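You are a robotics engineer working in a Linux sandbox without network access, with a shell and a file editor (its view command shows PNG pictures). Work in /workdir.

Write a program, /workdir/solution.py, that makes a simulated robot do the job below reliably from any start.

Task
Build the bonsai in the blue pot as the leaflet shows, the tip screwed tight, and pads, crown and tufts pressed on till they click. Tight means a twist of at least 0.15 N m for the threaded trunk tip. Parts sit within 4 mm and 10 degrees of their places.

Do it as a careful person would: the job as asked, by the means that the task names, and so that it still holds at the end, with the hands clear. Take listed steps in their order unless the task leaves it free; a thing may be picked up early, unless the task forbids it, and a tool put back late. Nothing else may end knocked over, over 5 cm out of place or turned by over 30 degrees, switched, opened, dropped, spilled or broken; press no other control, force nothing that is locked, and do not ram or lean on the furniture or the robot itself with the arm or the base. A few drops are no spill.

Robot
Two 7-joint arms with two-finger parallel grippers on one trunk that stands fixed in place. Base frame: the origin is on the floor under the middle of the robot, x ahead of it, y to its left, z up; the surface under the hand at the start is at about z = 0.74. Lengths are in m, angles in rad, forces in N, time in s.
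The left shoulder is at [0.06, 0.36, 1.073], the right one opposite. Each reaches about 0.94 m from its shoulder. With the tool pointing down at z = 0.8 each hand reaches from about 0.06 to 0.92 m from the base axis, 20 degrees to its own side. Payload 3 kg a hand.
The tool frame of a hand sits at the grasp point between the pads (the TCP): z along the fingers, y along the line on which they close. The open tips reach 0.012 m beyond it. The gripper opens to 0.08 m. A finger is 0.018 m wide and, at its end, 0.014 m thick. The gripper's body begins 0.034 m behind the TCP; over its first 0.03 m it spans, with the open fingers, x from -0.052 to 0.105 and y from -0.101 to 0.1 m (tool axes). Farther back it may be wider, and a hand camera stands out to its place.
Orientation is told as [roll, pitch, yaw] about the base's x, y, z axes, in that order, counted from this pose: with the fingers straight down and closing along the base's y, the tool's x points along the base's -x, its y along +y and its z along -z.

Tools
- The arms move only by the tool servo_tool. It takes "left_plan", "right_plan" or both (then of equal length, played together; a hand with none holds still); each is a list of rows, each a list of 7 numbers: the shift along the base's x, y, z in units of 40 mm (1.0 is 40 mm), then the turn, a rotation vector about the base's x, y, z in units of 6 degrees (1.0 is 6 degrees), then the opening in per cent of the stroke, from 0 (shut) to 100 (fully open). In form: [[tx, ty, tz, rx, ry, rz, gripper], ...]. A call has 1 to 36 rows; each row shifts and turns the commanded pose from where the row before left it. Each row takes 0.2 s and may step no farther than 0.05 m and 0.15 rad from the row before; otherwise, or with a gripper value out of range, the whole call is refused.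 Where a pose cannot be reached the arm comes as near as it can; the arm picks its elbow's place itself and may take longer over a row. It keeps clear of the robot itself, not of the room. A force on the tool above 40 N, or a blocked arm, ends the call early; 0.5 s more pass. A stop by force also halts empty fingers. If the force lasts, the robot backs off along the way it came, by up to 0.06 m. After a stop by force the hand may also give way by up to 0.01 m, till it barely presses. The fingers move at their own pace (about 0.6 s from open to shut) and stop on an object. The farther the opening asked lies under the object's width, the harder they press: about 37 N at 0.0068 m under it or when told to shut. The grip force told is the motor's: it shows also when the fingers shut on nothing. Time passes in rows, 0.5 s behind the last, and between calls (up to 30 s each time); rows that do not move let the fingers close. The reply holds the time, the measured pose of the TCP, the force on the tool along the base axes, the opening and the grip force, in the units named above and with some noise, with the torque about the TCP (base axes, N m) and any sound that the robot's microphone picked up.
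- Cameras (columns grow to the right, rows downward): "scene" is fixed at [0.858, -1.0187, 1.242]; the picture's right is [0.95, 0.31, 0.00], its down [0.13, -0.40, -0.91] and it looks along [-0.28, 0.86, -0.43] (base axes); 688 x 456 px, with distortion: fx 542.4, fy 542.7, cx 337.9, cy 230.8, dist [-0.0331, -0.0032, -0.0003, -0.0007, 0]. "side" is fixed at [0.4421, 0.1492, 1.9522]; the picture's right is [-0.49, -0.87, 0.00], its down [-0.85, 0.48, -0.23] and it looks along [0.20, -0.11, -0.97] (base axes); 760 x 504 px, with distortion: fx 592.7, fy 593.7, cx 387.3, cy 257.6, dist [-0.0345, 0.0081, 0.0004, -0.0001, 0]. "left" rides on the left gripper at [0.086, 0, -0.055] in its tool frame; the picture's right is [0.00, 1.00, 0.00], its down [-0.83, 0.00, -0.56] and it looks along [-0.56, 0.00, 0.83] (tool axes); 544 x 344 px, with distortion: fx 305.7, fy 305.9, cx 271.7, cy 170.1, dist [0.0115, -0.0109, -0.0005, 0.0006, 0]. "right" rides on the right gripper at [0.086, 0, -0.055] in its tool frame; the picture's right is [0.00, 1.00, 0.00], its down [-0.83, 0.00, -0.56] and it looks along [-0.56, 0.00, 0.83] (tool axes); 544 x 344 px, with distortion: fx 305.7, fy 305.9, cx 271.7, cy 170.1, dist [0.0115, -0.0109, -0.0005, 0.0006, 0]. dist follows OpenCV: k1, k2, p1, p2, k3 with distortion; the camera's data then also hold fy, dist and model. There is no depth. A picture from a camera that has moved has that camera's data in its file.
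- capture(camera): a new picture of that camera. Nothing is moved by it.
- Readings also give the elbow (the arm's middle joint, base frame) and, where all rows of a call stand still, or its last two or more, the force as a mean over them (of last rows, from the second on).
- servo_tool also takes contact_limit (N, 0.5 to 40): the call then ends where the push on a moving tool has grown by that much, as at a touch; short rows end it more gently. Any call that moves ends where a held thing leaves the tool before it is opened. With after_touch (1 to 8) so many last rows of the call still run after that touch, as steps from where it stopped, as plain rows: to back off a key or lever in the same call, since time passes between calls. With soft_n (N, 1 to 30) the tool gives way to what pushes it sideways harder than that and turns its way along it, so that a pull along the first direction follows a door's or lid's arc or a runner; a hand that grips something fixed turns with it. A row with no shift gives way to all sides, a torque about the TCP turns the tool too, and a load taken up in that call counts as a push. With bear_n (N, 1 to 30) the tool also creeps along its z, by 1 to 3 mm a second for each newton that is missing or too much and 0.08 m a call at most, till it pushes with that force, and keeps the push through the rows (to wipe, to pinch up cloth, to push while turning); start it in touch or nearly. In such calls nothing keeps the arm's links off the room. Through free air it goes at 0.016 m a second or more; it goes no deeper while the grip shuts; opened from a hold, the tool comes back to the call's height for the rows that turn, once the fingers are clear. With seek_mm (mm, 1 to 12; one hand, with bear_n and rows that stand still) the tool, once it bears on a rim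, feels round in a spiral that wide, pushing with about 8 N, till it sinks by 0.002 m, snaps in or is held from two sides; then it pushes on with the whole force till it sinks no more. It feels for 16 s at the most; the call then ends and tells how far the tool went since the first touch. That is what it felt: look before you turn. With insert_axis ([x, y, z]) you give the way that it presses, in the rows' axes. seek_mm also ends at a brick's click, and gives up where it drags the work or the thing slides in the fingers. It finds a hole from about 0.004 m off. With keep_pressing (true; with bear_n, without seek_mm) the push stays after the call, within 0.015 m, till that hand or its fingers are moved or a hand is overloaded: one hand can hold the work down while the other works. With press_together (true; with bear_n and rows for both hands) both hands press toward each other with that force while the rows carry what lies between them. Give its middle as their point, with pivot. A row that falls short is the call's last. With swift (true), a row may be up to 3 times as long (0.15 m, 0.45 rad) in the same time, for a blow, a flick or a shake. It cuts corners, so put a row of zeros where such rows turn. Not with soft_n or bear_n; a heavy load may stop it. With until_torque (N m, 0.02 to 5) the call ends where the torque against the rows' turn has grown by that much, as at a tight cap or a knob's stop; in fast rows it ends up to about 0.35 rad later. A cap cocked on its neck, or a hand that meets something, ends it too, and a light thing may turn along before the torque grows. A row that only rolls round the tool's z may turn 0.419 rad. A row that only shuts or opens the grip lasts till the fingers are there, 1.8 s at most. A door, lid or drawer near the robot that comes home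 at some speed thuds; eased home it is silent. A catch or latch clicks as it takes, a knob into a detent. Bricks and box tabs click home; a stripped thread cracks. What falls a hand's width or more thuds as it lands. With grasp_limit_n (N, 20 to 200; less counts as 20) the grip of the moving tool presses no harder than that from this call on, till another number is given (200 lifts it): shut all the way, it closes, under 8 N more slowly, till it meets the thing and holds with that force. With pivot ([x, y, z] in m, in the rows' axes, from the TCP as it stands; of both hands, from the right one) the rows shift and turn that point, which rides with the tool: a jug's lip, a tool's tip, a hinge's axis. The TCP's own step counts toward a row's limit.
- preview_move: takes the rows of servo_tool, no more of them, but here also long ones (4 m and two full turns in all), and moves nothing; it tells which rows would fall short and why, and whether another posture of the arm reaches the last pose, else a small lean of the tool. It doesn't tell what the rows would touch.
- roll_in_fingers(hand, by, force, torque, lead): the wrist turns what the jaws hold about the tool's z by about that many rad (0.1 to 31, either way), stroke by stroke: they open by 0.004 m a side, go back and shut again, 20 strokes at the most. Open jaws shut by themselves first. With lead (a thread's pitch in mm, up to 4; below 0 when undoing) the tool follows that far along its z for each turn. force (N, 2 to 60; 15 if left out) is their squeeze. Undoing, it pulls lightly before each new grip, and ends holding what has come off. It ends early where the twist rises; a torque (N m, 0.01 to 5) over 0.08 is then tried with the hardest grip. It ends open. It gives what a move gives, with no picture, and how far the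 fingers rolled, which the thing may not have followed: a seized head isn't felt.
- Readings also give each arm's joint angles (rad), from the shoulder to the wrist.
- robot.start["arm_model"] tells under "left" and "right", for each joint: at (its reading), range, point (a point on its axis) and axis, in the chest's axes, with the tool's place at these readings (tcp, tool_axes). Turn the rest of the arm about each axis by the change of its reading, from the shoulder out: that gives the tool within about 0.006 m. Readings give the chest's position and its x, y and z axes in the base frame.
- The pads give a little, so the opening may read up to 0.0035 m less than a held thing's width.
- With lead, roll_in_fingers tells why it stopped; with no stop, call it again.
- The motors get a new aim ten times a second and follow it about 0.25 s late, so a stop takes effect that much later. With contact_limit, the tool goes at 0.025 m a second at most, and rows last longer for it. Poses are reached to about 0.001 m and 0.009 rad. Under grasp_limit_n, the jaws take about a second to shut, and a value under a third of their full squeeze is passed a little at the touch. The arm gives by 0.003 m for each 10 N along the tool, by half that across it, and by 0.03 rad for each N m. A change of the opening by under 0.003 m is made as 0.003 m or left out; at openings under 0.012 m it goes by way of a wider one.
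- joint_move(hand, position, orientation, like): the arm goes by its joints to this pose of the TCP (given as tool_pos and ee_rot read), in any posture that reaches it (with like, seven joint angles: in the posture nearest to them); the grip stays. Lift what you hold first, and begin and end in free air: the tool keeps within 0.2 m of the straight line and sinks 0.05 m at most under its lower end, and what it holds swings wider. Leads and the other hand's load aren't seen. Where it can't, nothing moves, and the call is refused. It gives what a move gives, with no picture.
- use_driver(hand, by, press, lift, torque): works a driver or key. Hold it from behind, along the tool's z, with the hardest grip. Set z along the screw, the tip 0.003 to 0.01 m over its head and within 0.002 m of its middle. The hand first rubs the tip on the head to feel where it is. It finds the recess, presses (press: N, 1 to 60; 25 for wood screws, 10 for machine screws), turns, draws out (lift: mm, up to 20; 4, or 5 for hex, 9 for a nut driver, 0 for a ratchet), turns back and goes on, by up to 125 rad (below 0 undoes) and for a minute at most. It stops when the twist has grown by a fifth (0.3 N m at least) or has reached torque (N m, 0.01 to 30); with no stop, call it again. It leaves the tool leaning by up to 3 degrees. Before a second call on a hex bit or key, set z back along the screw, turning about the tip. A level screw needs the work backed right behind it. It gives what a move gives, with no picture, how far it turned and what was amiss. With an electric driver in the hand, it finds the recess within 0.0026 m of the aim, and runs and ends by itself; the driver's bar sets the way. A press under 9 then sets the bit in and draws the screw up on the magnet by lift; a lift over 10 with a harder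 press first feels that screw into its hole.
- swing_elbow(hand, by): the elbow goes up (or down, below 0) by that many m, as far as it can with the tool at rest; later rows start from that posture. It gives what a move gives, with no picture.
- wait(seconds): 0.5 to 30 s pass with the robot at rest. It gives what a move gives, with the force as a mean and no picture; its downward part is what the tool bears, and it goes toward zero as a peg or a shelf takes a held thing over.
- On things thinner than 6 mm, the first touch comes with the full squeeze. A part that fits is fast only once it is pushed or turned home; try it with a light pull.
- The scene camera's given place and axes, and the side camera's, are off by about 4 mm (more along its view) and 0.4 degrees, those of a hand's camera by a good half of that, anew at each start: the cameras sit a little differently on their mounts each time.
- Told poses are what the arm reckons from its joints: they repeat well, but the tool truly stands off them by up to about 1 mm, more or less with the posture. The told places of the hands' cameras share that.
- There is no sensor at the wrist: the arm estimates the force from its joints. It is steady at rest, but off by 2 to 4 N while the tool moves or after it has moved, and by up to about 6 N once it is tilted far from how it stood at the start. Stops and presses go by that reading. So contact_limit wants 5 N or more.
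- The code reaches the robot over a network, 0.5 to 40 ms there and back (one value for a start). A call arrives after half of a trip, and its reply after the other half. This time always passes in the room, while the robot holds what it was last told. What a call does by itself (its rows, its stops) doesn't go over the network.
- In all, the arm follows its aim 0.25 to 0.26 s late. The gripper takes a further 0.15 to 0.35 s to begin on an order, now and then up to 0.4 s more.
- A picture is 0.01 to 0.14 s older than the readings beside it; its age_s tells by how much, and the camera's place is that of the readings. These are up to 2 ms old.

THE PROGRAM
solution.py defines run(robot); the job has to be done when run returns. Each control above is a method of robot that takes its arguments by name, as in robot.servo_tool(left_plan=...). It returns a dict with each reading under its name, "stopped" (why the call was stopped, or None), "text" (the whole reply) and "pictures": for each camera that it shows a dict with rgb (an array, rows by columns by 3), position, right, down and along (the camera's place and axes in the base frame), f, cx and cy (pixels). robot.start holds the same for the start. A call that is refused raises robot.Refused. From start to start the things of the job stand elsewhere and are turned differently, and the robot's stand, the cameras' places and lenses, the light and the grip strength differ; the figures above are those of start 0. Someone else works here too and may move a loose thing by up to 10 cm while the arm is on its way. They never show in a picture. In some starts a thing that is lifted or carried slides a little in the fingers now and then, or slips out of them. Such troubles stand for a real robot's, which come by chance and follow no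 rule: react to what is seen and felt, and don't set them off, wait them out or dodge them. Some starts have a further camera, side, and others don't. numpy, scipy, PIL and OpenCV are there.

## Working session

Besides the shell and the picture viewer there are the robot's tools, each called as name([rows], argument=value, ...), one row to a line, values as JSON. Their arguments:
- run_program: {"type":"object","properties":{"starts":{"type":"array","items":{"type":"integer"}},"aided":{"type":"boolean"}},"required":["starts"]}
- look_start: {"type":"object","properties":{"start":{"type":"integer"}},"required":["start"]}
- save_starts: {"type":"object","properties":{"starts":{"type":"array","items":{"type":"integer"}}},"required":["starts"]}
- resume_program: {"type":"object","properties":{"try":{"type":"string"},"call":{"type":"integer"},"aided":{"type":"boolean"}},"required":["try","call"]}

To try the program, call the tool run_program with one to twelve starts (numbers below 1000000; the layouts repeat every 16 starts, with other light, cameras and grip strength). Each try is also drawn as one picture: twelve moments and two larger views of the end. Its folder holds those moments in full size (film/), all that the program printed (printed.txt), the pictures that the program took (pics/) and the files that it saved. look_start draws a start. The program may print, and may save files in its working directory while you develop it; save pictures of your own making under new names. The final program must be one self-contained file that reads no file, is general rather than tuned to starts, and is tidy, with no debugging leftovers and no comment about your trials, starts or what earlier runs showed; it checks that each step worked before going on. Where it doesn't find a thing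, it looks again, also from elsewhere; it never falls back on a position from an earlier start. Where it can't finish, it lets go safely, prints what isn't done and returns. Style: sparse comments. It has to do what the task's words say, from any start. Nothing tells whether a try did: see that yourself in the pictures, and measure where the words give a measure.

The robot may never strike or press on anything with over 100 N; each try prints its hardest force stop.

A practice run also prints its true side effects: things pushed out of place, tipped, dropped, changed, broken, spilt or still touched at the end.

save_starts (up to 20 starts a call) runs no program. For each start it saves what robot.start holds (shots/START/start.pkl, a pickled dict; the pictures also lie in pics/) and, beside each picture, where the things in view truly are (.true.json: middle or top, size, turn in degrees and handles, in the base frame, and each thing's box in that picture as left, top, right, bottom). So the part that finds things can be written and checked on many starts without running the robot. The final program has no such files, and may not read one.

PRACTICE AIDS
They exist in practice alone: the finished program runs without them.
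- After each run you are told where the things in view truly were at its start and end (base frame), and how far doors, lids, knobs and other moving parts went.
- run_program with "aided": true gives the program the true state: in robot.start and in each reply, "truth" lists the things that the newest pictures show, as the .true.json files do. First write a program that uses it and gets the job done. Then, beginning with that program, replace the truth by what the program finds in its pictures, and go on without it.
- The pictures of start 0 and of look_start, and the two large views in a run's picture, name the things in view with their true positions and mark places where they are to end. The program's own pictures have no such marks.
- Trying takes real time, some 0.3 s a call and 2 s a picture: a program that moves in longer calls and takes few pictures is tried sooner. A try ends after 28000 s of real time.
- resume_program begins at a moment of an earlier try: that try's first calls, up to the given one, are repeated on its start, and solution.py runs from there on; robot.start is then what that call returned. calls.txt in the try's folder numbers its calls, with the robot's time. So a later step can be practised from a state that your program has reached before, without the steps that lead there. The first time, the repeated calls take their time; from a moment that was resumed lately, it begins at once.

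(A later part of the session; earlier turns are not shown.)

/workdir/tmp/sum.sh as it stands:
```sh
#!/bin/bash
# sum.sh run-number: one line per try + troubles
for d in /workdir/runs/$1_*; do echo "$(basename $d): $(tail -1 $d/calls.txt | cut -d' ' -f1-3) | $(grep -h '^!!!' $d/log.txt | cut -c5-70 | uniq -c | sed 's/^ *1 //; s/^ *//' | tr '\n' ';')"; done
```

run_program(starts=[174,175,176,177,178,179,180,181,182,183,184,185])

```text
start 174: the program ran to its end; ended at 1099 s after 586 calls; force stops 0; side effects: none; picture: runs/067_start174/film.png
truly, at the start (base frame, m): glazed pot middle [0.645, 0.02, 0.839], turned -90.0 degrees; large rock middle [0.488, 0.051, 0.76], turned -85.0 degrees; medium rock middle [0.417, 0.031, 0.755], turned 56.0 degrees; small rock middle [0.781, 0.029, 0.753], turned 40.0 degrees; thickest trunk section middle [0.526, 0.352, 0.768], turned 177.0 degrees; thick trunk section middle [0.548, 0.535, 0.759], turned 44.0 degrees; medium trunk section middle [0.505, 0.261, 0.768], turned -96.0 degrees; thin trunk section middle [0.782, 0.143, 0.759], turned -149.0 degrees; thinnest trunk section middle [0.74, 0.338, 0.758], turned 5.0 degrees; blossom tuft middle [0.509, -0.069, 0.75], turned 39.0 degrees; blossom tuft middle [0.414, 0.101, 0.75], turned 12.0 degrees; foliage pad middle [0.469, -0.411, 0.75], turned -44.0 degrees; foliage pad middle [0.869, -0.094, 0.75], turned -2.0 degrees; foliage pad middle [0.761, -0.469, 0.75], turned 49.0 degrees; foliage pad middle [0.538, -0.23, 0.75], turned -112.0 degrees; foliage pad middle [0.64, -0.131, 0.75], turned 91.0 degrees
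truly, at the end (base frame, m): glazed pot middle [0.645, 0.02, 0.839], turned -90.0 degrees; large rock middle [0.612, -0.044, 0.797], turned -24.0 degrees; medium rock middle [0.674, -0.055, 0.792], turned -174.0 degrees; small rock middle [0.61, 0.093, 0.79], turned -23.0 degrees; thickest trunk section middle [0.664, 0.073, 0.817], turned -90.0 degrees; thick trunk section middle [0.667, -0.016, 0.843], turned -90.0 degrees; medium trunk section middle [0.692, 0.03, 0.869], turned -89.0 degrees; thin trunk section middle [0.663, 0.051, 0.895], turned -90.0 degrees; thinnest trunk section middle [0.659, 0.008, 0.921], turned -90.0 degrees; blossom tuft middle [0.605, -0.004, 0.796], turned 59.0 degrees; blossom tuft middle [0.605, 0.056, 0.796], turned 172.0 degrees; foliage pad middle [0.653, 0.085, 0.914], turned -104.0 degrees; foliage pad middle [0.639, -0.076, 0.862], turned 18.0 degrees; foliage pad middle [0.653, -0.024, 0.94], turned 159.0 degrees; foliage pad middle [0.695, -0.058, 0.862], turned -132.0 degrees; foliage pad middle [0.693, 0.117, 0.836], turned -59.0 degrees
The bonsai is built.

start 175: the program ran to its end; ended at 2039 s after 972 calls; force stops 0; side effects: none; picture: runs/067_start175/film.png
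truly, at the start (base frame, m): glazed pot middle [0.645, 0.02, 0.839], turned -90.0 degrees; large rock middle [0.466, -0.048, 0.76], turned -95.0 degrees; medium rock middle [0.478, -0.109, 0.755], turned 139.0 degrees; small rock middle [0.545, 0.113, 0.753], turned -102.0 degrees; thickest trunk section middle [0.475, 0.285, 0.767], turned -152.0 degrees; thick trunk section middle [0.615, 0.377, 0.764], turned -106.0 degrees; medium trunk section middle [0.451, 0.161, 0.76], turned -83.0 degrees; thin trunk section middle [0.891, 0.11, 0.759], turned -69.0 degrees; thinnest trunk section middle [0.63, 0.2, 0.768], turned -25.0 degrees; blossom tuft middle [0.521, 0.039, 0.75], turned -14.0 degrees; blossom tuft middle [0.551, -0.211, 0.75], turned -55.0 degrees; foliage pad middle [0.778, -0.3, 0.75], turned -176.0 degrees; foliage pad middle [0.638, -0.218, 0.75], turned -175.0 degrees; foliage pad middle [0.596, -0.308, 0.75], turned -149.0 degrees; foliage pad middle [0.778, 0.073, 0.75], turned 83.0 degrees; foliage pad middle [0.553, -0.455, 0.75], turned -149.0 degrees
truly, at the end (base frame, m): glazed pot middle [0.644, 0.019, 0.839], turned -89.0 degrees; large rock middle [0.61, -0.046, 0.797], turned -7.0 degrees; medium rock middle [0.674, -0.054, 0.792], turned -99.0 degrees; small rock middle [0.607, 0.091, 0.79], turned -152.0 degrees; thickest trunk section middle [0.663, 0.072, 0.817], turned -90.0 degrees; thick trunk section middle [0.667, -0.016, 0.842], turned -89.0 degrees; medium trunk section middle [0.69, 0.029, 0.869], turned -89.0 degrees; thin trunk section middle [0.735, 0.026, 0.748], turned -41.0 degrees; thinnest trunk section middle [0.63, 0.201, 0.768], turned -25.0 degrees; blossom tuft middle [0.604, -0.005, 0.796], turned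 56.0 degrees; blossom tuft middle [0.603, 0.055, 0.796], turned 25.0 degrees; foliage pad middle [0.778, -0.3, 0.75], turned -176.0 degrees; foliage pad middle [0.675, -0.213, 0.75], turned 70.0 degrees; foliage pad middle [0.596, -0.308, 0.75], turned -149.0 degrees; foliage pad middle [0.497, -0.32, 0.75], turned 161.0 degrees; foliage pad middle [0.553, -0.455, 0.75], turned -149.0 degrees
large rock: the white section slipped out
white section: no grasp takes the white section to its place
white section: no grasp takes the white section to its place
white section: no grasp takes the white section to its place
white section: no grasp takes the white section to its place
white section: no grasp takes the white section to its place
white section: no grasp takes the white section to its place
white section: no grasp takes the white section to its place
white section: no grasp takes the white section to its place
white section: no grasp takes the white section to its place
white section: no grasp takes the white section to its place
Not done: white section, orange section, tip, pad on the red section, pad on the red section, pad on the yellow section, pad on the yellow section, pad on the blue section, pad on the blue section, pad on the white section, pad on the orange section, crown on the tip

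start 176: the program ran to its end; ended at 1705 s after 904 calls; force stops 0; side effects: none; picture: runs/067_start176/film.png
truly, at the start (base frame, m): glazed pot middle [0.72, -0.035, 0.839], turned -78.0 degrees; large rock middle [0.581, 0.051, 0.76], turned -60.0 degrees; medium rock middle [0.597, -0.028, 0.755], turned 109.0 degrees; small rock middle [0.511, -0.069, 0.753], turned -135.0 degrees; thickest trunk section middle [0.868, 0.17, 0.755], turned 86.0 degrees; thick trunk section middle [0.614, 0.353, 0.768], turned -4.0 degrees; medium trunk section middle [0.601, 0.156, 0.768], turned -91.0 degrees; thin trunk section middle [0.489, 0.243, 0.759], turned 76.0 degrees; thinnest trunk section middle [0.703, 0.189, 0.768], turned 4.0 degrees; blossom tuft middle [0.856, -0.023, 0.75], turned 152.0 degrees; blossom tuft middle [0.581, -0.191, 0.75], turned 3.0 degrees; foliage pad middle [0.683, -0.497, 0.75], turned 6.0 degrees; foliage pad middle [0.539, -0.296, 0.75], turned 144.0 degrees; foliage pad middle [0.563, -0.467, 0.75], turned 43.0 degrees; foliage pad middle [0.583, -0.094, 0.75], turned 0.0 degrees; foliage pad middle [0.788, -0.349, 0.75], turned 141.0 degrees
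truly, at the end (base frame, m): glazed pot middle [0.721, -0.033, 0.839], turned -78.0 degrees; large rock middle [0.703, -0.106, 0.797], turned -117.0 degrees; medium rock middle [0.765, -0.101, 0.792], turned -151.0 degrees; small rock middle [0.672, 0.031, 0.79], turned 32.0 degrees; thickest trunk section middle [0.73, 0.022, 0.817], turned -78.0 degrees; thick trunk section middle [0.75, -0.064, 0.843], turned -78.0 degrees; medium trunk section middle [0.765, -0.015, 0.869], turned -78.0 degrees; thin trunk section middle [0.733, 0.0, 0.895], turned -79.0 degrees; thinnest trunk section middle [0.738, -0.043, 0.921], turned -78.0 degrees; blossom tuft middle [0.675, -0.006, 0.796], turned -38.0 degrees; blossom tuft middle [0.687, -0.065, 0.796], turned -97.0 degrees; foliage pad middle [0.738, -0.075, 0.94], turned -53.0 degrees; foliage pad middle [0.786, -0.099, 0.862], turned 73.0 degrees; foliage pad middle [0.717, 0.031, 0.914], turned 173.0 degrees; foliage pad middle [0.735, -0.129, 0.862], turned -93.0 degrees; foliage pad middle [0.798, 0.021, 0.888], turned 30.0 degrees
large rock: the large rock is not where it was
pad on the blue section: the pad slipped out
The bonsai is built.

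start 177: the program ran to its end; ended at 1121 s after 581 calls; force stops 0; side effects: none; picture: runs/067_start177/film.png
truly, at the start (base frame, m): glazed pot middle [0.608, -0.198, 0.839], turned -112.0 degrees; large rock middle [0.46, -0.063, 0.76], turned -94.0 degrees; medium rock middle [0.291, -0.326, 0.755], turned 125.0 degrees; small rock middle [0.41, -0.093, 0.753], turned 151.0 degrees; thickest trunk section middle [0.479, 0.131, 0.768], turned 174.0 degrees; thick trunk section middle [0.493, 0.235, 0.768], turned -12.0 degrees; medium trunk section middle [0.353, 0.042, 0.758], turned -100.0 degrees; thin trunk section middle [0.648, 0.205, 0.768], turned 119.0 degrees; thinnest trunk section middle [0.525, 0.342, 0.759], turned 37.0 degrees; blossom tuft middle [0.316, -0.104, 0.75], turned -55.0 degrees; blossom tuft middle [0.369, -0.256, 0.75], turned 116.0 degrees; foliage pad middle [0.442, -0.325, 0.75], turned -92.0 degrees; foliage pad middle [0.366, -0.405, 0.75], turned 144.0 degrees; foliage pad middle [0.629, -0.533, 0.75], turned 93.0 degrees; foliage pad middle [0.377, -0.502, 0.75], turned 146.0 degrees; foliage pad middle [0.309, -0.627, 0.75], turned -169.0 degrees
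truly, at the end (base frame, m): glazed pot middle [0.608, -0.199, 0.839], turned -112.0 degrees; large rock middle [0.55, -0.248, 0.797], turned 85.0 degrees; medium rock middle [0.606, -0.278, 0.792], turned 17.0 degrees; small rock middle [0.601, -0.117, 0.79], turned 91.0 degrees; thickest trunk section middle [0.645, -0.157, 0.817], turned -112.0 degrees; thick trunk section middle [0.616, -0.24, 0.843], turned -111.0 degrees; medium trunk section middle [0.655, -0.207, 0.869], turned -111.0 degrees; thin trunk section middle [0.636, -0.177, 0.895], turned -112.0 degrees; thinnest trunk section middle [0.617, -0.215, 0.921], turned -112.0 degrees; blossom tuft middle [0.584, -0.15, 0.796], turned -145.0 degrees; blossom tuft middle [0.562, -0.206, 0.796], turned -34.0 degrees; foliage pad middle [0.689, -0.128, 0.836], turned -51.0 degrees; foliage pad middle [0.627, -0.29, 0.862], turned 114.0 degrees; foliage pad middle [0.685, -0.249, 0.888], turned -137.0 degrees; foliage pad middle [0.702, -0.194, 0.888], turned 26.0 degrees; foliage pad middle [0.599, -0.242, 0.94], turned 151.0 degrees
The bonsai is built.

start 178: the program ran to its end; ended at 1278 s after 698 calls; force stops 0; side effects: none; picture: runs/067_start178/film.png
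truly, at the start (base frame, m): glazed pot middle [0.698, -0.032, 0.839], turned -92.0 degrees; large rock middle [0.538, -0.022, 0.76], turned -117.0 degrees; medium rock middle [0.685, -0.384, 0.755], turned 52.0 degrees; small rock middle [0.652, -0.177, 0.753], turned -96.0 degrees; thickest trunk section middle [0.565, 0.248, 0.768], turned -178.0 degrees; thick trunk section middle [0.547, 0.37, 0.763], turned 162.0 degrees; medium trunk section middle [0.551, 0.156, 0.768], turned -91.0 degrees; thin trunk section middle [0.69, 0.422, 0.759], turned 166.0 degrees; thinnest trunk section middle [0.809, 0.194, 0.759], turned 125.0 degrees; blossom tuft middle [0.725, -0.25, 0.75], turned 101.0 degrees; blossom tuft middle [0.462, 0.26, 0.75], turned -176.0 degrees; foliage pad middle [0.829, -0.299, 0.75], turned -15.0 degrees; foliage pad middle [0.62, -0.301, 0.75], turned -10.0 degrees; foliage pad middle [0.78, -0.39, 0.75], turned 99.0 degrees; foliage pad middle [0.501, -0.102, 0.75], turned 80.0 degrees; foliage pad middle [0.576, -0.109, 0.75], turned -10.0 degrees
truly, at the end (base frame, m): glazed pot middle [0.713, -0.033, 0.839], turned -95.0 degrees; large rock middle [0.672, -0.095, 0.797], turned 79.0 degrees; medium rock middle [0.735, -0.11, 0.792], turned -155.0 degrees; small rock middle [0.682, 0.041, 0.79], turned 126.0 degrees; thickest trunk section middle [0.736, 0.018, 0.817], turned -95.0 degrees; thick trunk section middle [0.732, -0.07, 0.843], turned -94.0 degrees; medium trunk section middle [0.76, -0.027, 0.869], turned -95.0 degrees; thin trunk section middle [0.733, -0.004, 0.895], turned -95.0 degrees; thinnest trunk section middle [0.726, -0.046, 0.921], turned -95.0 degrees; blossom tuft middle [0.671, -0.054, 0.796],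 turned 78.0 degrees; blossom tuft middle [0.676, 0.006, 0.796], turned 122.0 degrees; foliage pad middle [0.801, -0.059, 0.888], turned 75.0 degrees; foliage pad middle [0.757, -0.114, 0.862], turned -34.0 degrees; foliage pad middle [0.726, 0.031, 0.914], turned 169.0 degrees; foliage pad middle [0.712, 0.079, 0.836], turned 167.0 degrees; foliage pad middle [0.769, 0.059, 0.836], turned -113.0 degrees
pad on the blue section: the pot is not where it was
The bonsai is built.

start 179: the program ran to its end; ended at 1362 s after 774 calls; force stops 0; side effects: none; picture: runs/067_start179/film.png
truly, at the start (base frame, m): glazed pot middle [0.695, 0.02, 0.839], turned -90.0 degrees; large rock middle [0.525, 0.0, 0.76], turned -59.0 degrees; medium rock middle [0.873, -0.017, 0.755], turned 90.0 degrees; small rock middle [0.813, -0.119, 0.753], turned -165.0 degrees; thickest trunk section middle [0.591, 0.277, 0.766], turned 19.0 degrees; thick trunk section middle [0.683, 0.53, 0.755], turned -11.0 degrees; medium trunk section middle [0.484, 0.104, 0.756], turned 102.0 degrees; thin trunk section middle [0.789, 0.277, 0.759], turned 161.0 degrees; thinnest trunk section middle [0.701, 0.175, 0.768], turned -14.0 degrees; blossom tuft middle [0.469, -0.082, 0.75], turned 69.0 degrees; blossom tuft middle [0.576, 0.08, 0.75], turned -85.0 degrees; foliage pad middle [0.504, -0.42, 0.75], turned -44.0 degrees; foliage pad middle [0.501, -0.3, 0.75], turned 81.0 degrees; foliage pad middle [0.629, -0.32, 0.75], turned 78.0 degrees; foliage pad middle [0.685, -0.197, 0.75], turned -66.0 degrees; foliage pad middle [0.816, -0.023, 0.75], turned -178.0 degrees
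truly, at the end (base frame, m): glazed pot middle [0.655, 0.019, 0.839], turned -111.0 degrees; large rock middle [0.6, -0.032, 0.797], turned 163.0 degrees; medium rock middle [0.656, -0.061, 0.792], turned 154.0 degrees; small rock middle [0.647, 0.1, 0.79], turned -29.0 degrees; thickest trunk section middle [0.692, 0.062, 0.817], turned -111.0 degrees; thick trunk section middle [0.663, -0.022, 0.843], turned -110.0 degrees; medium trunk section middle [0.702, 0.012, 0.869], turned -110.0 degrees; thin trunk section middle [0.682, 0.042, 0.895], turned -110.0 degrees; thinnest trunk section middle [0.664, 0.003, 0.921], turned -111.0 degrees; blossom tuft middle [0.63, 0.067, 0.796], turned 179.0 degrees; blossom tuft middle [0.609, 0.011, 0.796], turned -25.0 degrees; foliage pad middle [0.646, -0.024, 0.94], turned 55.0 degrees; foliage pad middle [0.732, -0.03, 0.888], turned -169.0 degrees; foliage pad middle [0.675, -0.071, 0.862], turned 18.0 degrees; foliage pad middle [0.734, 0.092, 0.836], turned -126.0 degrees; foliage pad middle [0.616, -0.069, 0.862], turned 142.0 degrees
medium rock: the medium rock did not go home
The bonsai is built.

start 180: the program ran to its end; ended at 1677 s after 842 calls; force stops 0; side effects: none; picture: runs/067_start180/film.png
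truly, at the start (base frame, m): glazed pot middle [0.745, 0.07, 0.839], turned -90.0 degrees; large rock middle [0.597, 0.145, 0.76], turned -84.0 degrees; medium rock middle [0.55, 0.09, 0.755], turned 71.0 degrees; small rock middle [0.639, -0.031, 0.753], turned -148.0 degrees; thickest trunk section middle [0.615, 0.348, 0.768], turned -178.0 degrees; thick trunk section middle [0.578, 0.54, 0.755], turned -3.0 degrees; medium trunk section middle [0.649, 0.233, 0.764], turned 179.0 degrees; thin trunk section middle [0.843, 0.405, 0.759], turned 83.0 degrees; thinnest trunk section middle [0.736, 0.533, 0.759], turned -144.0 degrees; blossom tuft middle [0.524, 0.167, 0.75], turned -66.0 degrees; blossom tuft middle [0.6, 0.029, 0.75], turned -100.0 degrees; foliage pad middle [0.539, -0.14, 0.75], turned 178.0 degrees; foliage pad middle [0.555, -0.054, 0.75], turned 125.0 degrees; foliage pad middle [0.667, -0.338, 0.75], turned -67.0 degrees; foliage pad middle [0.914, -0.23, 0.75], turned -69.0 degrees; foliage pad middle [0.835, -0.11, 0.75], turned -94.0 degrees
truly, at the end (base frame, m): glazed pot middle [0.744, 0.069, 0.839], turned -92.0 degrees; large rock middle [0.71, 0.005, 0.797], turned -91.0 degrees; medium rock middle [0.77, -0.006, 0.792], turned 150.0 degrees; small rock middle [0.71, 0.141, 0.79], turned -169.0 degrees; thickest trunk section middle [0.765, 0.121, 0.817], turned -93.0 degrees; thick trunk section middle [0.764, 0.033, 0.843], turned -93.0 degrees; medium trunk section middle [0.791, 0.077, 0.869], turned -92.0 degrees; thin trunk section middle [0.763, 0.099, 0.895], turned -92.0 degrees; thinnest trunk section middle [0.758, 0.056, 0.921], turned -93.0 degrees; blossom tuft middle [0.705, 0.106, 0.796], turned -158.0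 degrees; blossom tuft middle [0.703, 0.046, 0.796], turned 98.0 degrees; foliage pad middle [0.791, -0.011, 0.862], turned 158.0 degrees; foliage pad middle [0.734, -0.026, 0.862], turned 124.0 degrees; foliage pad middle [0.754, 0.133, 0.914], turned -50.0 degrees; foliage pad middle [0.833, 0.047, 0.888], turned -66.0 degrees; foliage pad middle [0.74, 0.182, 0.836], turned -154.0 degrees
large rock: the small rock is not where it was
The bonsai is built.

start 181: the program ran to its end; ended at 1194 s after 675 calls; force stops 0; side effects: none; picture: runs/067_start181/film.png
truly, at the start (base frame, m): glazed pot middle [0.663, -0.08, 0.839], turned -171.0 degrees; large rock middle [0.485, -0.114, 0.76], turned -110.0 degrees; medium rock middle [0.553, 0.073, 0.755], turned -115.0 degrees; small rock middle [0.411, -0.298, 0.753], turned 115.0 degrees; thickest trunk section middle [0.454, 0.268, 0.768], turned -176.0 degrees; thick trunk section middle [0.476, 0.41, 0.763], turned -160.0 degrees; medium trunk section middle [0.444, 0.175, 0.768], turned -89.0 degrees; thin trunk section middle [0.704, 0.232, 0.759], turned 109.0 degrees; thinnest trunk section middle [0.6, 0.191, 0.768], turned -105.0 degrees; blossom tuft middle [0.347, 0.046, 0.75], turned 97.0 degrees; blossom tuft middle [0.432, -0.054, 0.75], turned -45.0 degrees; foliage pad middle [0.389, -0.144, 0.75], turned -26.0 degrees; foliage pad middle [0.638, -0.376, 0.75], turned 14.0 degrees; foliage pad middle [0.411, -0.411, 0.75], turned 124.0 degrees; foliage pad middle [0.699, -0.25, 0.75], turned -5.0 degrees; foliage pad middle [0.604, -0.296, 0.75], turned 153.0 degrees
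truly, at the end (base frame, m): glazed pot middle [0.663, -0.079, 0.839], turned -171.0 degrees; large rock middle [0.592, -0.056, 0.797], turned 37.0 degrees; medium rock middle [0.594, -0.12, 0.792], turned 125.0 degrees; small rock middle [0.728, -0.032, 0.79], turned 81.0 degrees; thickest trunk section middle [0.719, -0.089, 0.817], turned -171.0 degrees; thick trunk section middle [0.632, -0.107, 0.843], turned -170.0 degrees; medium trunk section middle [0.681, -0.123, 0.869], turned -170.0 degrees; thin trunk section middle [0.696, -0.091, 0.895], turned -169.0 degrees; thinnest trunk section middle [0.654, -0.095, 0.921], turned -171.0 degrees; blossom tuft middle [0.692, -0.034, 0.796], turned 148.0 degrees; blossom tuft middle [0.633, -0.044, 0.796], turned 115.0 degrees; foliage pad middle [0.66, -0.171, 0.888], turned 4.0 degrees; foliage pad middle [0.716, -0.157, 0.888], turned 124.0 degrees; foliage pad middle [0.727, -0.076, 0.914], turned 154.0 degrees; foliage pad middle [0.766, -0.111, 0.836], turned 104.0 degrees; foliage pad middle [0.772, -0.051, 0.836], turned 113.0 degrees
The bonsai is built.

start 182: the program ran to its end; ended at 1091 s after 580 calls; force stops 0; side effects: none; picture: runs/067_start182/film.png
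truly, at the start (base frame, m): glazed pot middle [0.736, 0.109, 0.839], turned 110.0 degrees; large rock middle [0.583, 0.181, 0.76], turned -73.0 degrees; medium rock middle [0.497, 0.022, 0.755], turned 107.0 degrees; small rock middle [0.545, 0.093, 0.753], turned -73.0 degrees; thickest trunk section middle [0.565, 0.398, 0.768], turned -178.0 degrees; thick trunk section middle [0.564, 0.503, 0.768], turned -4.0 degrees; medium trunk section middle [0.551, 0.306, 0.768], turned -91.0 degrees; thin trunk section middle [0.768, 0.547, 0.759], turned 55.0 degrees; thinnest trunk section middle [0.809, 0.435, 0.759], turned -15.0 degrees; blossom tuft middle [0.52, 0.223, 0.75], turned 87.0 degrees; blossom tuft middle [0.456, 0.382, 0.75], turned -158.0 degrees; foliage pad middle [0.789, -0.124, 0.75], turned -119.0 degrees; foliage pad middle [0.593, -0.104, 0.75], turned -72.0 degrees; foliage pad middle [0.499, -0.348, 0.75], turned -53.0 degrees; foliage pad middle [0.669, -0.215, 0.75], turned 132.0 degrees; foliage pad middle [0.872, -0.224, 0.75], turned 98.0 degrees
truly, at the end (base frame, m): glazed pot middle [0.694, 0.106, 0.839], turned 132.0 degrees; large rock middle [0.677, 0.178, 0.797], turned -126.0 degrees; medium rock middle [0.623, 0.142, 0.792], turned 160.0 degrees; small rock middle [0.77, 0.077, 0.79], turned -84.0 degrees; thickest trunk section middle [0.716, 0.054, 0.817], turned 132.0 degrees; thick trunk section middle [0.654, 0.118, 0.843], turned 132.0 degrees; medium trunk section middle [0.666, 0.068, 0.869], turned 132.0 degrees; thin trunk section middle [0.701, 0.072, 0.895], turned 132.0 degrees; thinnest trunk section middle [0.676, 0.106, 0.921], turned 131.0 degrees; blossom tuft middle [0.708, 0.151, 0.796], turned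 99.0 degrees; blossom tuft middle [0.748, 0.106, 0.796], turned 13.0 degrees; foliage pad middle [0.635, 0.182, 0.862], turned 162.0 degrees; foliage pad middle [0.777, 0.03, 0.836], turned -79.0 degrees; foliage pad middle [0.66, 0.134, 0.94], turned -73.0 degrees; foliage pad middle [0.605, 0.131, 0.862], turned -26.0 degrees; foliage pad middle [0.656, 0.02, 0.888], turned -160.0 degrees
The bonsai is built.

start 183: the program ran to its end; ended at 1448 s after 719 calls; force stops 0; side effects: none; picture: runs/067_start183/film.png
truly, at the start (base frame, m): glazed pot middle [0.591, 0.015, 0.839], turned -89.0 degrees; large rock middle [0.396, 0.103, 0.76], turned -67.0 degrees; medium rock middle [0.449, 0.036, 0.755], turned -103.0 degrees; small rock middle [0.444, -0.059, 0.753], turned -47.0 degrees; thickest trunk section middle [0.446, 0.329, 0.768], turned -176.0 degrees; thick trunk section middle [0.419, 0.521, 0.759], turned 131.0 degrees; medium trunk section middle [0.415, 0.209, 0.767], turned -94.0 degrees; thin trunk section middle [0.678, 0.39, 0.759], turned 104.0 degrees; thinnest trunk section middle [0.539, 0.241, 0.768], turned 7.0 degrees; blossom tuft middle [0.385, -0.054, 0.75], turned -159.0 degrees; blossom tuft middle [0.754, 0.062, 0.75], turned 133.0 degrees; foliage pad middle [0.382, 0.023, 0.75], turned -76.0 degrees; foliage pad middle [0.411, -0.137, 0.75], turned -92.0 degrees; foliage pad middle [0.585, -0.2, 0.75], turned 57.0 degrees; foliage pad middle [0.748, -0.184, 0.75], turned 63.0 degrees; foliage pad middle [0.395, -0.392, 0.75], turned -96.0 degrees
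truly, at the end (base frame, m): glazed pot middle [0.59, 0.015, 0.839], turned -89.0 degrees; large rock middle [0.556, -0.052, 0.797], turned 28.0 degrees; medium rock middle [0.619, -0.059, 0.792], turned 94.0 degrees; small rock middle [0.552, 0.086, 0.79], turned -110.0 degrees; thickest trunk section middle [0.446, 0.329, 0.768], turned -176.0 degrees; thick trunk section middle [0.419, 0.521, 0.759], turned 131.0 degrees; medium trunk section middle [0.415, 0.209, 0.767], turned -94.0 degrees; thin trunk section middle [0.678, 0.39, 0.759], turned 104.0 degrees; thinnest trunk section middle [0.539, 0.241, 0.768], turned 7.0 degrees; blossom tuft middle [0.551, -0.01, 0.796], turned -169.0 degrees; blossom tuft middle [0.823, 0.113, 0.75], turned 128.0 degrees; foliage pad middle [0.382, 0.023, 0.75], turned -76.0 degrees; foliage pad middle [0.411, -0.137, 0.75], turned -92.0 degrees; foliage pad middle [0.585, -0.2, 0.75], turned 57.0 degrees; foliage pad middle [0.748, -0.184, 0.75], turned 63.0 degrees; foliage pad middle [0.395, -0.392, 0.75], turned -96.0 degrees
medium rock: the medium rock slipped out
tuft: no grasp takes the tuft to its place
tuft: no grasp takes the tuft to its place
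tuft: no grasp takes the tuft to its place
tuft: no grasp takes the tuft to its place
tuft: no grasp takes the tuft to its place
tuft: no grasp takes the tuft to its place
tuft: no grasp takes the tuft to its place
tuft: no grasp takes the tuft to its place
tuft: no grasp takes the tuft to its place
tuft: no grasp takes the tuft to its place
Not done: tuft, red section, yellow section, blue section, white section, orange section, tip, pad on the red section, pad on the red section, pad on the yellow section, pad on the yellow section, pad on the blue section, pad on the blue section, pad on the white section, pad on the orange section, crown on the tip

start 184: the program ran to its end; ended at 1281 s after 696 calls; force stops 0; side effects: none; picture: runs/067_start184/film.png
truly, at the start (base frame, m): glazed pot middle [0.591, -0.021, 0.839], turned -82.0 degrees; large rock middle [0.406, -0.022, 0.76], turned -90.0 degrees; medium rock middle [0.35, 0.11, 0.755], turned -67.0 degrees; small rock middle [0.775, -0.316, 0.753], turned 42.0 degrees; thickest trunk section middle [0.383, 0.336, 0.761], turned 146.0 degrees; thick trunk section middle [0.403, 0.527, 0.755], turned 119.0 degrees; medium trunk section middle [0.491, 0.195, 0.767], turned 62.0 degrees; thin trunk section middle [0.549, 0.401, 0.768], turned 116.0 degrees; thinnest trunk section middle [0.712, -0.021, 0.759], turned 96.0 degrees; blossom tuft middle [0.443, 0.098, 0.75], turned -75.0 degrees; blossom tuft middle [0.381, -0.11, 0.75], turned 72.0 degrees; foliage pad middle [0.47, -0.278, 0.75], turned -78.0 degrees; foliage pad middle [0.489, -0.453, 0.75], turned 149.0 degrees; foliage pad middle [0.407, -0.359, 0.75], turned 90.0 degrees; foliage pad middle [0.489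, -0.204, 0.75], turned -93.0 degrees; foliage pad middle [0.448, -0.117, 0.75], turned -150.0 degrees
truly, at the end (base frame, m): glazed pot middle [0.595, -0.023, 0.839], turned -81.0 degrees; large rock middle [0.572, -0.094, 0.797], turned -154.0 degrees; medium rock middle [0.634, -0.092, 0.792], turned -63.0 degrees; small rock middle [0.548, 0.043, 0.79], turned 81.0 degrees; thickest trunk section middle [0.606, 0.032, 0.817], turned -82.0 degrees; thick trunk section middle [0.622, -0.055, 0.843], turned -81.0 degrees; medium trunk section middle [0.639, -0.007, 0.869], turned -81.0 degrees; thin trunk section middle [0.607, 0.009, 0.895], turned -81.0 degrees; thinnest trunk section middle [0.611, -0.033, 0.921], turned -82.0 degrees; blossom tuft middle [0.559, -0.053, 0.796], turned -115.0 degrees; blossom tuft middle [0.55, 0.006, 0.796], turned 13.0 degrees; foliage pad middle [0.686, -0.028, 0.888], turned 84.0 degrees; foliage pad middle [0.609, -0.065, 0.94], turned -61.0 degrees; foliage pad middle [0.592, 0.041, 0.914], turned -120.0 degrees; foliage pad middle [0.603, -0.119, 0.862], turned -92.0 degrees; foliage pad middle [0.629, 0.078, 0.836], turned 130.0 degrees
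yellow section: the yellow section slipped out
The bonsai is built.

start 185: the program ran to its end; ended at 1309 s after 687 calls; force stops 0; side effects: none; picture: runs/067_start185/film.png
truly, at the start (base frame, m): glazed pot middle [0.634, -0.08, 0.839], turned 169.0 degrees; large rock middle [0.478, 0.006, 0.76], turned -83.0 degrees; medium rock middle [0.722, 0.082, 0.755], turned 129.0 degrees; small rock middle [0.554, -0.37, 0.753], turned 130.0 degrees; thickest trunk section middle [0.515, 0.248, 0.768], turned -178.0 degrees; thick trunk section middle [0.501, 0.411, 0.76], turned 32.0 degrees; medium trunk section middle [0.574, 0.08, 0.756], turned 113.0 degrees; thin trunk section middle [0.695, 0.379, 0.77], turned -1.0 degrees; thinnest trunk section middle [0.696, 0.331, 0.77], turned -178.0 degrees; blossom tuft middle [0.408, -0.057, 0.75], turned -138.0 degrees; blossom tuft middle [0.441, 0.061, 0.75], turned -113.0 degrees; foliage pad middle [0.816, -0.308, 0.75], turned 173.0 degrees; foliage pad middle [0.44, -0.299, 0.75], turned -43.0 degrees; foliage pad middle [0.443, -0.517, 0.75], turned 14.0 degrees; foliage pad middle [0.729, -0.301, 0.75], turned 4.0 degrees; foliage pad middle [0.534, -0.303, 0.75], turned -85.0 degrees
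truly, at the end (base frame, m): glazed pot middle [0.699, -0.133, 0.839], turned 170.0 degrees; large rock middle [0.64, -0.09, 0.797], turned 136.0 degrees; medium rock middle [0.622, -0.147, 0.792], turned -38.0 degrees; small rock middle [0.777, -0.111, 0.79], turned -130.0 degrees; thickest trunk section middle [0.748, -0.162, 0.817], turned 169.0 degrees; thick trunk section middle [0.66, -0.149, 0.843], turned 170.0 degrees; medium trunk section middle [0.701, -0.18, 0.869], turned 170.0 degrees; thin trunk section middle [0.726, -0.156, 0.895], turned 170.0 degrees; thinnest trunk section middle [0.685, -0.145, 0.921], turned 169.0 degrees; blossom tuft middle [0.683, -0.09, 0.796], turned 33.0 degrees; blossom tuft middle [0.742, -0.1, 0.796], turned -122.0 degrees; foliage pad middle [0.812, -0.145, 0.836], turned 53.0 degrees; foliage pad middle [0.666, -0.219, 0.888], turned 108.0 degrees; foliage pad middle [0.655, -0.132, 0.94], turned -46.0 degrees; foliage pad middle [0.785, -0.199, 0.836], turned 44.0 degrees; foliage pad middle [0.614, -0.169, 0.862], turned -144.0 degrees
large rock: the pot moved while it was looked at
The bonsai is built.
```

```bash
cd /workdir; bash tmp/sum.sh 067 | cut -c1-200 | head -70; grep -c leant runs/067_*/log.txt; echo; cut -c1-230 runs/067_start183/log.txt | grep -v "part \[\|held \[\|pot \[[0-9]*,\|built \[" | tail -50
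```

```text
067_start174: 586 1099.4 s | The bonsai is built.;
067_start175: 972 2039.2 s | large rock: the white section slipped out;10 white section: no grasp takes the white section to its place;Not done: white section, orange section, tip, pad on the red sect
067_start176: 904 1704.8 s | large rock: the large rock is not where it was;pad on the blue section: the pad slipped out;The bonsai is built.;
067_start177: 581 1121.3 s | The bonsai is built.;
067_start178: 698 1278.4 s | pad on the blue section: the pot is not where it was;The bonsai is built.;
067_start179: 774 1361.7 s | medium rock: the medium rock did not go home;The bonsai is built.;
067_start180: 842 1676.9 s | large rock: the small rock is not where it was;The bonsai is built.;
067_start181: 675 1193.8 s | The bonsai is built.;
067_start182: 580 1091.5 s | The bonsai is built.;
067_start183: 719 1448.3 s | medium rock: the medium rock slipped out;10 tuft: no grasp takes the tuft to its place;Not done: tuft, red section, yellow section, blue section, white s;
067_start184: 696 1280.8 s | yellow section: the yellow section slipped out;The bonsai is built.;
067_start185: 687 1309.0 s | large rock: the pot moved while it was looked at;The bonsai is built.;
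runs/067_start174/log.txt:0
runs/067_start175/log.txt:0
runs/067_start176/log.txt:0
runs/067_start177/log.txt:0
runs/067_start178/log.txt:0
runs/067_start179/log.txt:0
runs/067_start180/log.txt:0
runs/067_start181/log.txt:0
runs/067_start182/log.txt:0
runs/067_start183/log.txt:0
runs/067_start184/log.txt:0
runs/067_start185/log.txt:0

[1024|850|c546] >> move_aside ('tuft', array([808.6, 108.1]))
!!! tuft: no grasp takes the tuft to its place
[1076|856|c563]     elbow 3 left [-0.21, -0.86, -0.18, 2.77, -0.15, 1.23, -0.28] [-0.21, -0.85, -0.18, 2.77, -0.15, 1.23, -0.28]
[1089|861|c575] pot [589.1  16.2 740.3] z[-0.0, -0.0, 1.0] h-88.5 mounts [array([ 0.5,  2. ,  0.2,  0.7,  6.1, -5.9, -2.7]), array([ 1.7, -1.9, -3.5, -0.2, -2.5, -4.2, -0.5])]
[1089|861|c575] loose 16 [('crown', 393, -248, 0), ('pad', 380, 22, 0), ('pad', 723, -415, 0), ('pad', 745, -183, 0), ('pad', 503, -418, 0), ('pad', 775, -280, 0), ('pad', 583, -198, 0), ('pad', 393, -390, 0), ('pad', 410, -135, 0
[1089|1092|c575] >> shift_pot [0. 0. 0.]mm [0. 0. 0.]deg
[1089|1092|c575] >> make_room 
[1089|1094|c575] == 4 tuft
[1089|1095|c575] >> move_aside ('tuft', array([817.5, 115. ]))
!!! tuft: no grasp takes the tuft to its place
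[1142|1097|c592]     elbow 3 left [-0.18, -0.86, -0.21, 2.77, -0.17, 1.23, -0.26] [-0.18, -0.86, -0.21, 2.77, -0.17, 1.23, -0.26]
[1155|1103|c604] pot [588.6  16.1 741.6] z[0.0, -0.0, 1.0] h-88.5 mounts [array([ 0.5,  2. ,  0.2,  0.7,  6.1, -5.9, -2.7]), array([ 1.7, -1.9, -3.5, -0.2, -2.5, -4.2, -0.5])]
[1155|1103|c604] loose 16 [('crown', 393, -245, 0), ('pad', 745, -183, 0), ('pad', 723, -415, 0), ('pad', 380, 22, 0), ('pad', 775, -280, 0), ('pad', 583, -198, 0), ('pad', 393, -390, 0), ('pad', 410, -138, 0), ('pad', 503, -418, 
[1155|1341|c604] >> shift_pot [0. 0. 0.]mm [0. 0. 0.]deg
[1155|1341|c604] >> make_room 
[1155|1343|c604] == 4 tuft
[1155|1344|c604] >> move_aside ('tuft', array([817.5, 115. ]))
!!! tuft: no grasp takes the tuft to its place
[1216|1352|c631] pot [588.8  16.3 741.2] z[0.0, -0.0, 1.0] h-88.5 mounts [array([ 0.5,  2. ,  0.2,  0.7,  6.1, -5.9, -2.7]), array([ 1.7, -1.9, -3.5, -0.2, -2.5, -4.2, -0.5])]
[1216|1352|c631] loose 16 [('crown', 393, -245, 0), ('pad', 380, 22, 0), ('pad', 745, -183, 0), ('pad', 583, -198, 0), ('pad', 393, -390, 0), ('pad', 410, -135, 0), ('pad', 775, -280, 0), ('pad', 723, -415, 0), ('pad', 503, -415, 
[1216|1587|c631] >> shift_pot [0. 0. 0.]mm [0. 0. 0.]deg
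[1216|1587|c631] >> make_room 
[1216|1590|c631] == 4 tuft
[1216|1590|c631] >> move_aside ('tuft', array([817.5, 115. ]))
!!! tuft: no grasp takes the tuft to its place
[1263|1592|c644]     elbow 3 left [0.05, 0.43, 0.48, 1.47, -0.07, 1.51, 0.52] [0.05, 0.43, 0.48, 1.47, -0.07, 1.51, 0.52]
[1280|1598|c660] pot [589.1  16.2 741.8] z[-0.0, -0.0, 1.0] h-88.5 mounts [array([ 0.5,  2. ,  0.2,  0.7,  6.1, -5.9, -2.7]), array([ 1.7, -1.9, -3.5, -0.2, -2.5, -4.2, -0.5])]
[1280|1598|c660] loose 16 [('crown', 393, -248, 0), ('pad', 393, -390, 0), ('pad', 410, -135, 0), ('pad', 380, 22, 0), ('pad', 723, -415, 0), ('pad', 583, -198, 0), ('pad', 745, -183, 0), ('pad', 775, -280, 0), ('pad', 503, -415, 
[1280|1851|c660] >> shift_pot [0. 0. 0.]mm [0. 0. 0.]deg
[1280|1851|c660] >> make_room 
[1280|1854|c660] == 4 tuft
[1280|1855|c660] >> move_aside ('tuft', array([817.5, 115. ]))
!!! tuft: no grasp takes the tuft to its place
[1345|1863|c686] pot [588.5  15.8 741.8] z[0.0, -0.0, 1.0] h-88.5 mounts [array([ 0.5,  2. ,  0.2,  0.7,  6.1, -5.9, -2.7]), array([ 1.7, -1.9, -3.5, -0.2, -2.5, -4.2, -0.5])]
[1345|1863|c686] loose 16 [('crown', 393, -248, 0), ('pad', 745, -183, 0), ('pad', 723, -415, 0), ('pad', 775, -280, 0), ('pad', 380, 22, 0), ('pad', 395, -390, 0), ('pad', 583, -198, 0), ('pad', 503, -415, 0), ('pad', 410, -135, 
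[1345|2127|c686] >> shift_pot [0. 0. 0.]mm [0. 0. 0.]deg
[1345|2127|c686] >> make_room 
[1345|2130|c686] == 4 tuft
[1345|2130|c686] >> move_aside ('tuft', array([817.5, 115. ]))
!!! tuft: no grasp takes the tuft to its place
[1381|2132|c690]     elbow 3 right [-0.22, -0.85, -0.17, 2.77, -0.13, 1.22, -0.3] [-0.22, -0.85, -0.17, 2.77, -0.13, 1.22, -0.3]
[1412|2139|c715] pot [589.2  16.6 740. ] z[-0.0, -0.0, 1.0] h-88.5 mounts [array([ 0.5,  2. ,  0.2,  0.7,  6.1, -5.9, -2.7]), array([ 1.7, -1.9, -3.5, -0.2, -2.5, -4.2, -0.5])]
[1412|2139|c715] loose 16 [('crown', 393, -248, 0), ('pad', 393, -393, 0), ('pad', 503, -418, 0), ('pad', 723, -415, 0), ('pad', 745, -183, 0), ('pad', 380, 22, 0), ('pad', 775, -280, 0), ('pad', 583, -198, 0), ('pad', 408, -138, 
[1412|2385|c715] >> shift_pot [0. 0. 0.]mm [0. 0. 0.]deg
[1412|2385|c715] >> make_room 
[1412|2387|c715] == 4 tuft
[1412|2388|c715] >> move_aside ('tuft', array([817.5, 115. ]))
!!! tuft: no grasp takes the tuft to its place
[1448|2390|c719]     elbow 3 right [-0.21, -0.85, -0.19, 2.77, -0.15, 1.23, -0.28] [-0.21, -0.85, -0.18, 2.77, -0.15, 1.23, -0.28]
!!! Not done: tuft, red section, yellow section, blue section, white section, orange section, tip, pad on the red section, pad on the red section, pad on the yellow section, pad on the yellow section, pad on the blue section, pad 
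```

View /workdir/runs/067_start183/film.png

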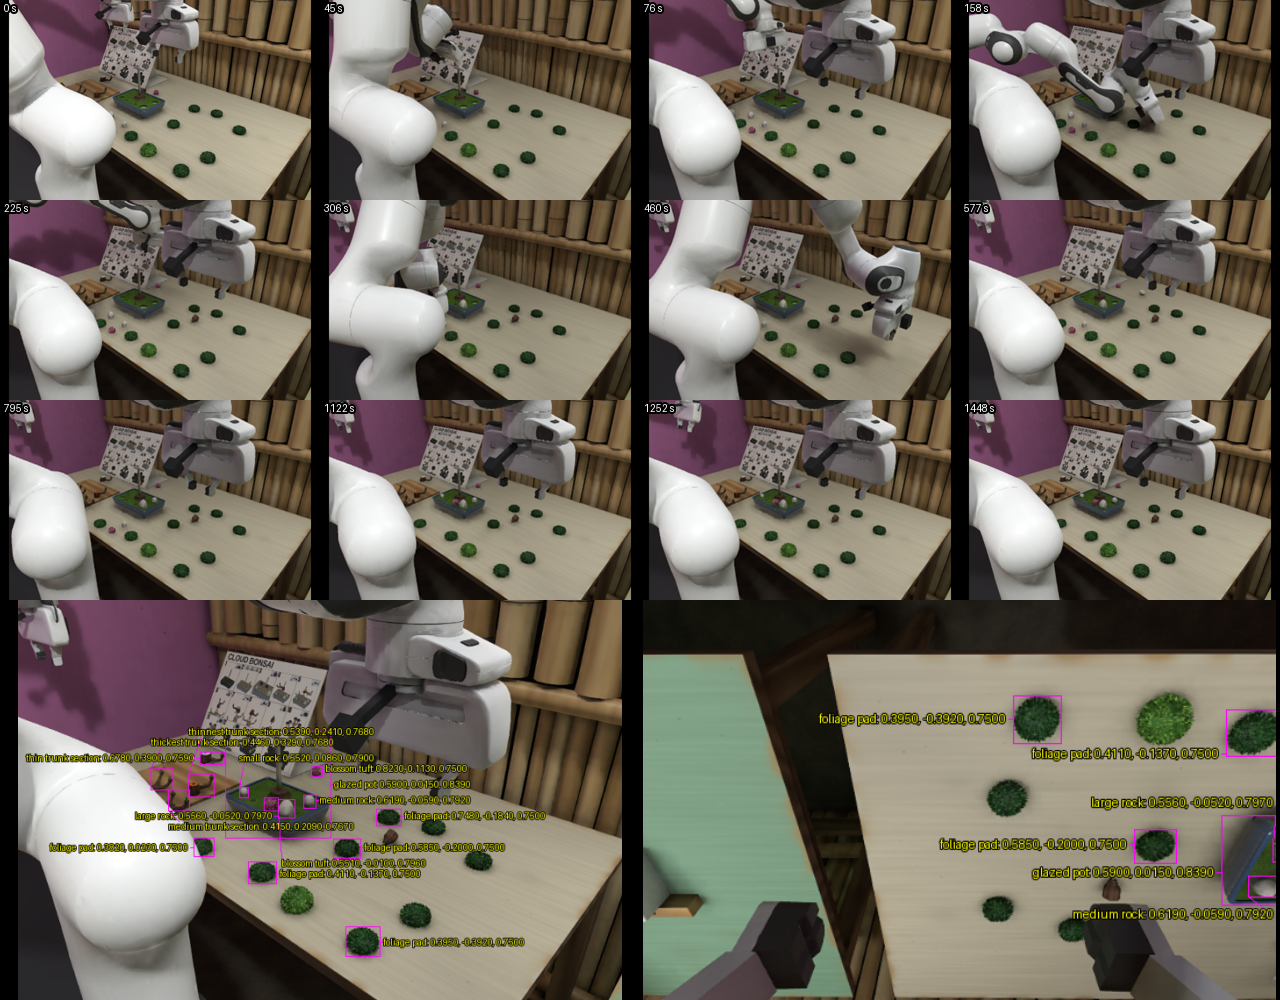

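View /workdir/runs/067_start175/film.png

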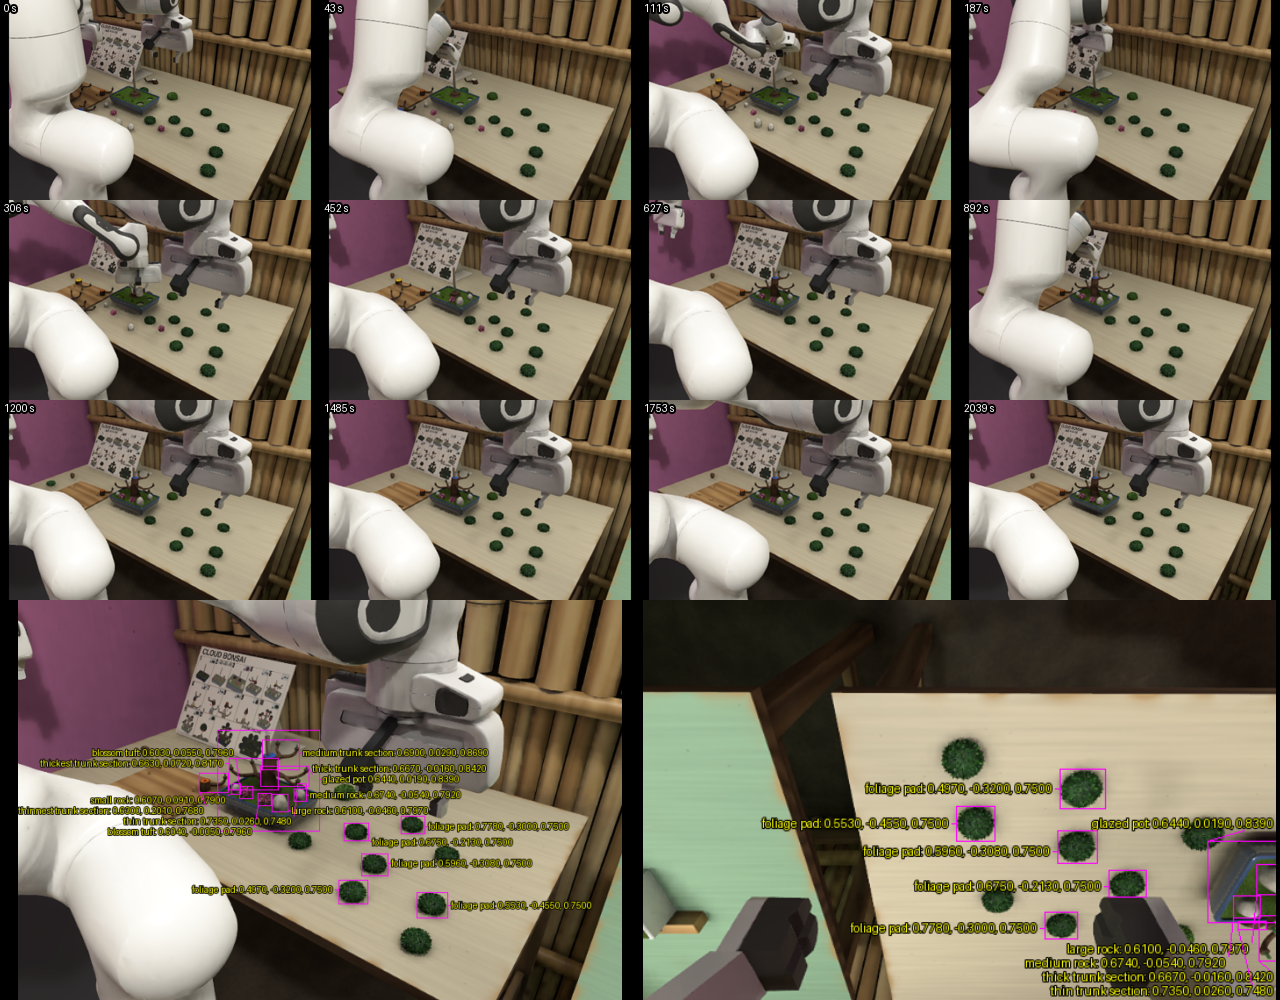

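```bash
cd /workdir; cut -c1-260 runs/067_start183/log.txt | grep -v "held \[\|pot \[[0-9]*,\|built \[\|elbow\|lowered" | awk '/== 4 tuft/{c++} c<3' | grep -i "tuft\|!!!\|==\|>>" | cut -c1-250 | tail -30; grep "loose" runs/067_start183/log.txt | grep -o "('tuft[^)]*)" | tr '\n' ' '
```

```text
[378|82|c200] loose 19 [('crown', 393, -245, 0), ('pad', 380, 22, 0), ('pad', 583, -198, 0), ('pad', 393, -390, 0), ('pad', 745, -183, 0), ('pad', 503, -415, 0), ('pad', 410, -135, 0), ('pad', 723, -415, 0), ('pad', 775, -280, 0), ('tuft', 383, -53, 
[378|245|c200] >> shift_pot [0. 0. 0.]mm [0. 0. 0.]deg
[378|245|c200] >> make_room 
[378|245|c200] >> move_aside ('medium rock', array([464.2,  41.6]))
[530|275|c270] loose 19 [('crown', 393, -248, 0), ('pad', 723, -415, 0), ('pad', 380, 22, 0), ('pad', 745, -183, 0), ('pad', 775, -280, 0), ('pad', 583, -198, 0), ('pad', 393, -390, 0), ('pad', 503, -418, 0), ('pad', 410, -135, 0), ('tuft', 383, -53,
[530|275|c270] >> move_aside ('medium rock', array([ 605.5, -481.8]))
[631|290|c327] loose 19 [('crown', 393, -248, 0), ('pad', 745, -183, 0), ('pad', 380, 22, 0), ('pad', 393, -390, 0), ('pad', 775, -280, 0), ('pad', 723, -415, 0), ('pad', 583, -198, 0), ('pad', 410, -138, 0), ('pad', 503, -415, 0), ('tuft', 818, 115,
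[631|290|c327] >> move_aside ('medium rock', array([842.5, -31.8]))
[642|293|c332] >> move_aside ('medium rock', array([840.8, -33.2]))
[736|302|c387] loose 19 [('crown', 393, -245, 0), ('pad', 745, -183, 0), ('pad', 583, -198, 0), ('pad', 775, -280, 0), ('pad', 723, -415, 0), ('pad', 380, 22, 0), ('pad', 410, -135, 0), ('pad', 503, -415, 0), ('pad', 395, -390, 0), ('tuft', 818, 112,
[736|305|c387] >> move_aside ('tuft', array([817.5, 112.5]))
[736|309|c387] == 1 medium rock
[778|314|c411] >> confirm 
[778|314|c412] == 2 small rock
[823|327|c433] >> confirm 
[823|327|c434] == 3 tuft
[823|330|c434] plan tuft left cost 0.91 lean -0 w 28 at [0.  0.  7.5] drop 0 from [382.5 -52.5 757.3] z[0.0, 0.0, -1.0] h70.0 to [550.3 -10.1 803.6] z[0.0, 0.0, -1.0] h60.0
[840|331|c446]   took tuft w 0.0258 grip 33.0
[856|331|c457] == 4 tuft
[856|331|c457] >> move_aside ('tuft', array([817.5, 112.5]))
!!! tuft: no grasp takes the tuft to its place
[895|339|c486] loose 16 [('crown', 395, -248, 0), ('pad', 393, -390, 0), ('pad', 380, 25, 0), ('pad', 583, -198, 0), ('pad', 745, -183, 0), ('pad', 723, -415, 0), ('pad', 410, -135, 0), ('pad', 775, -280, 0), ('pad', 503, -415, 0), ('tuft', 818, 115,
[895|498|c486] >> shift_pot [0. 0. 0.]mm [0. 0. 0.]deg
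[895|498|c486] >> make_room 
[895|501|c486] == 4 tuft
[895|501|c486] >> move_aside ('tuft', array([817.5, 115. ]))
!!! tuft: no grasp takes the tuft to its place
[958|510|c515] loose 16 [('crown', 394, -246, 0), ('pad', 395, -390, 0), ('pad', 745, -183, 0), ('pad', 723, -415, 0), ('pad', 380, 22, 0), ('pad', 410, -135, 0), ('pad', 583, -198, 0), ('pad', 775, -280, 0), ('pad', 503, -415, 0), ('tuft', 818, 115,
[958|677|c515] >> shift_pot [0. 0. 0.]mm [0. 0. 0.]deg
[958|677|c515] >> make_room 
('tuft', 383, -53, 0) ('tuft', 750, 62, 0) ('tuft', 383, -53, 0) ('tuft', 822, 112, 0) ('tuft', 383, -53, 0) ('tuft', 818, 112, 0) ('tuft', 383, -53, 0) ('tuft', 818, 112, 0) ('tuft', 818, 115, 0) ('tuft', 383, -53, 0) ('tuft', 818, 112, 0) ('tuft', 383, -53, 0) ('tuft', 818, 115, 0) ('tuft', 818, 115, 0) ('tuft', 809, 108, 90) ('tuft', 818, 115, 0) ('tuft', 818, 115, 0) ('tuft', 818, 115, 0) ('tuft', 818, 115, 0) ('tuft', 818, 115, 0) ('tuft', 818, 115, 0) 
```

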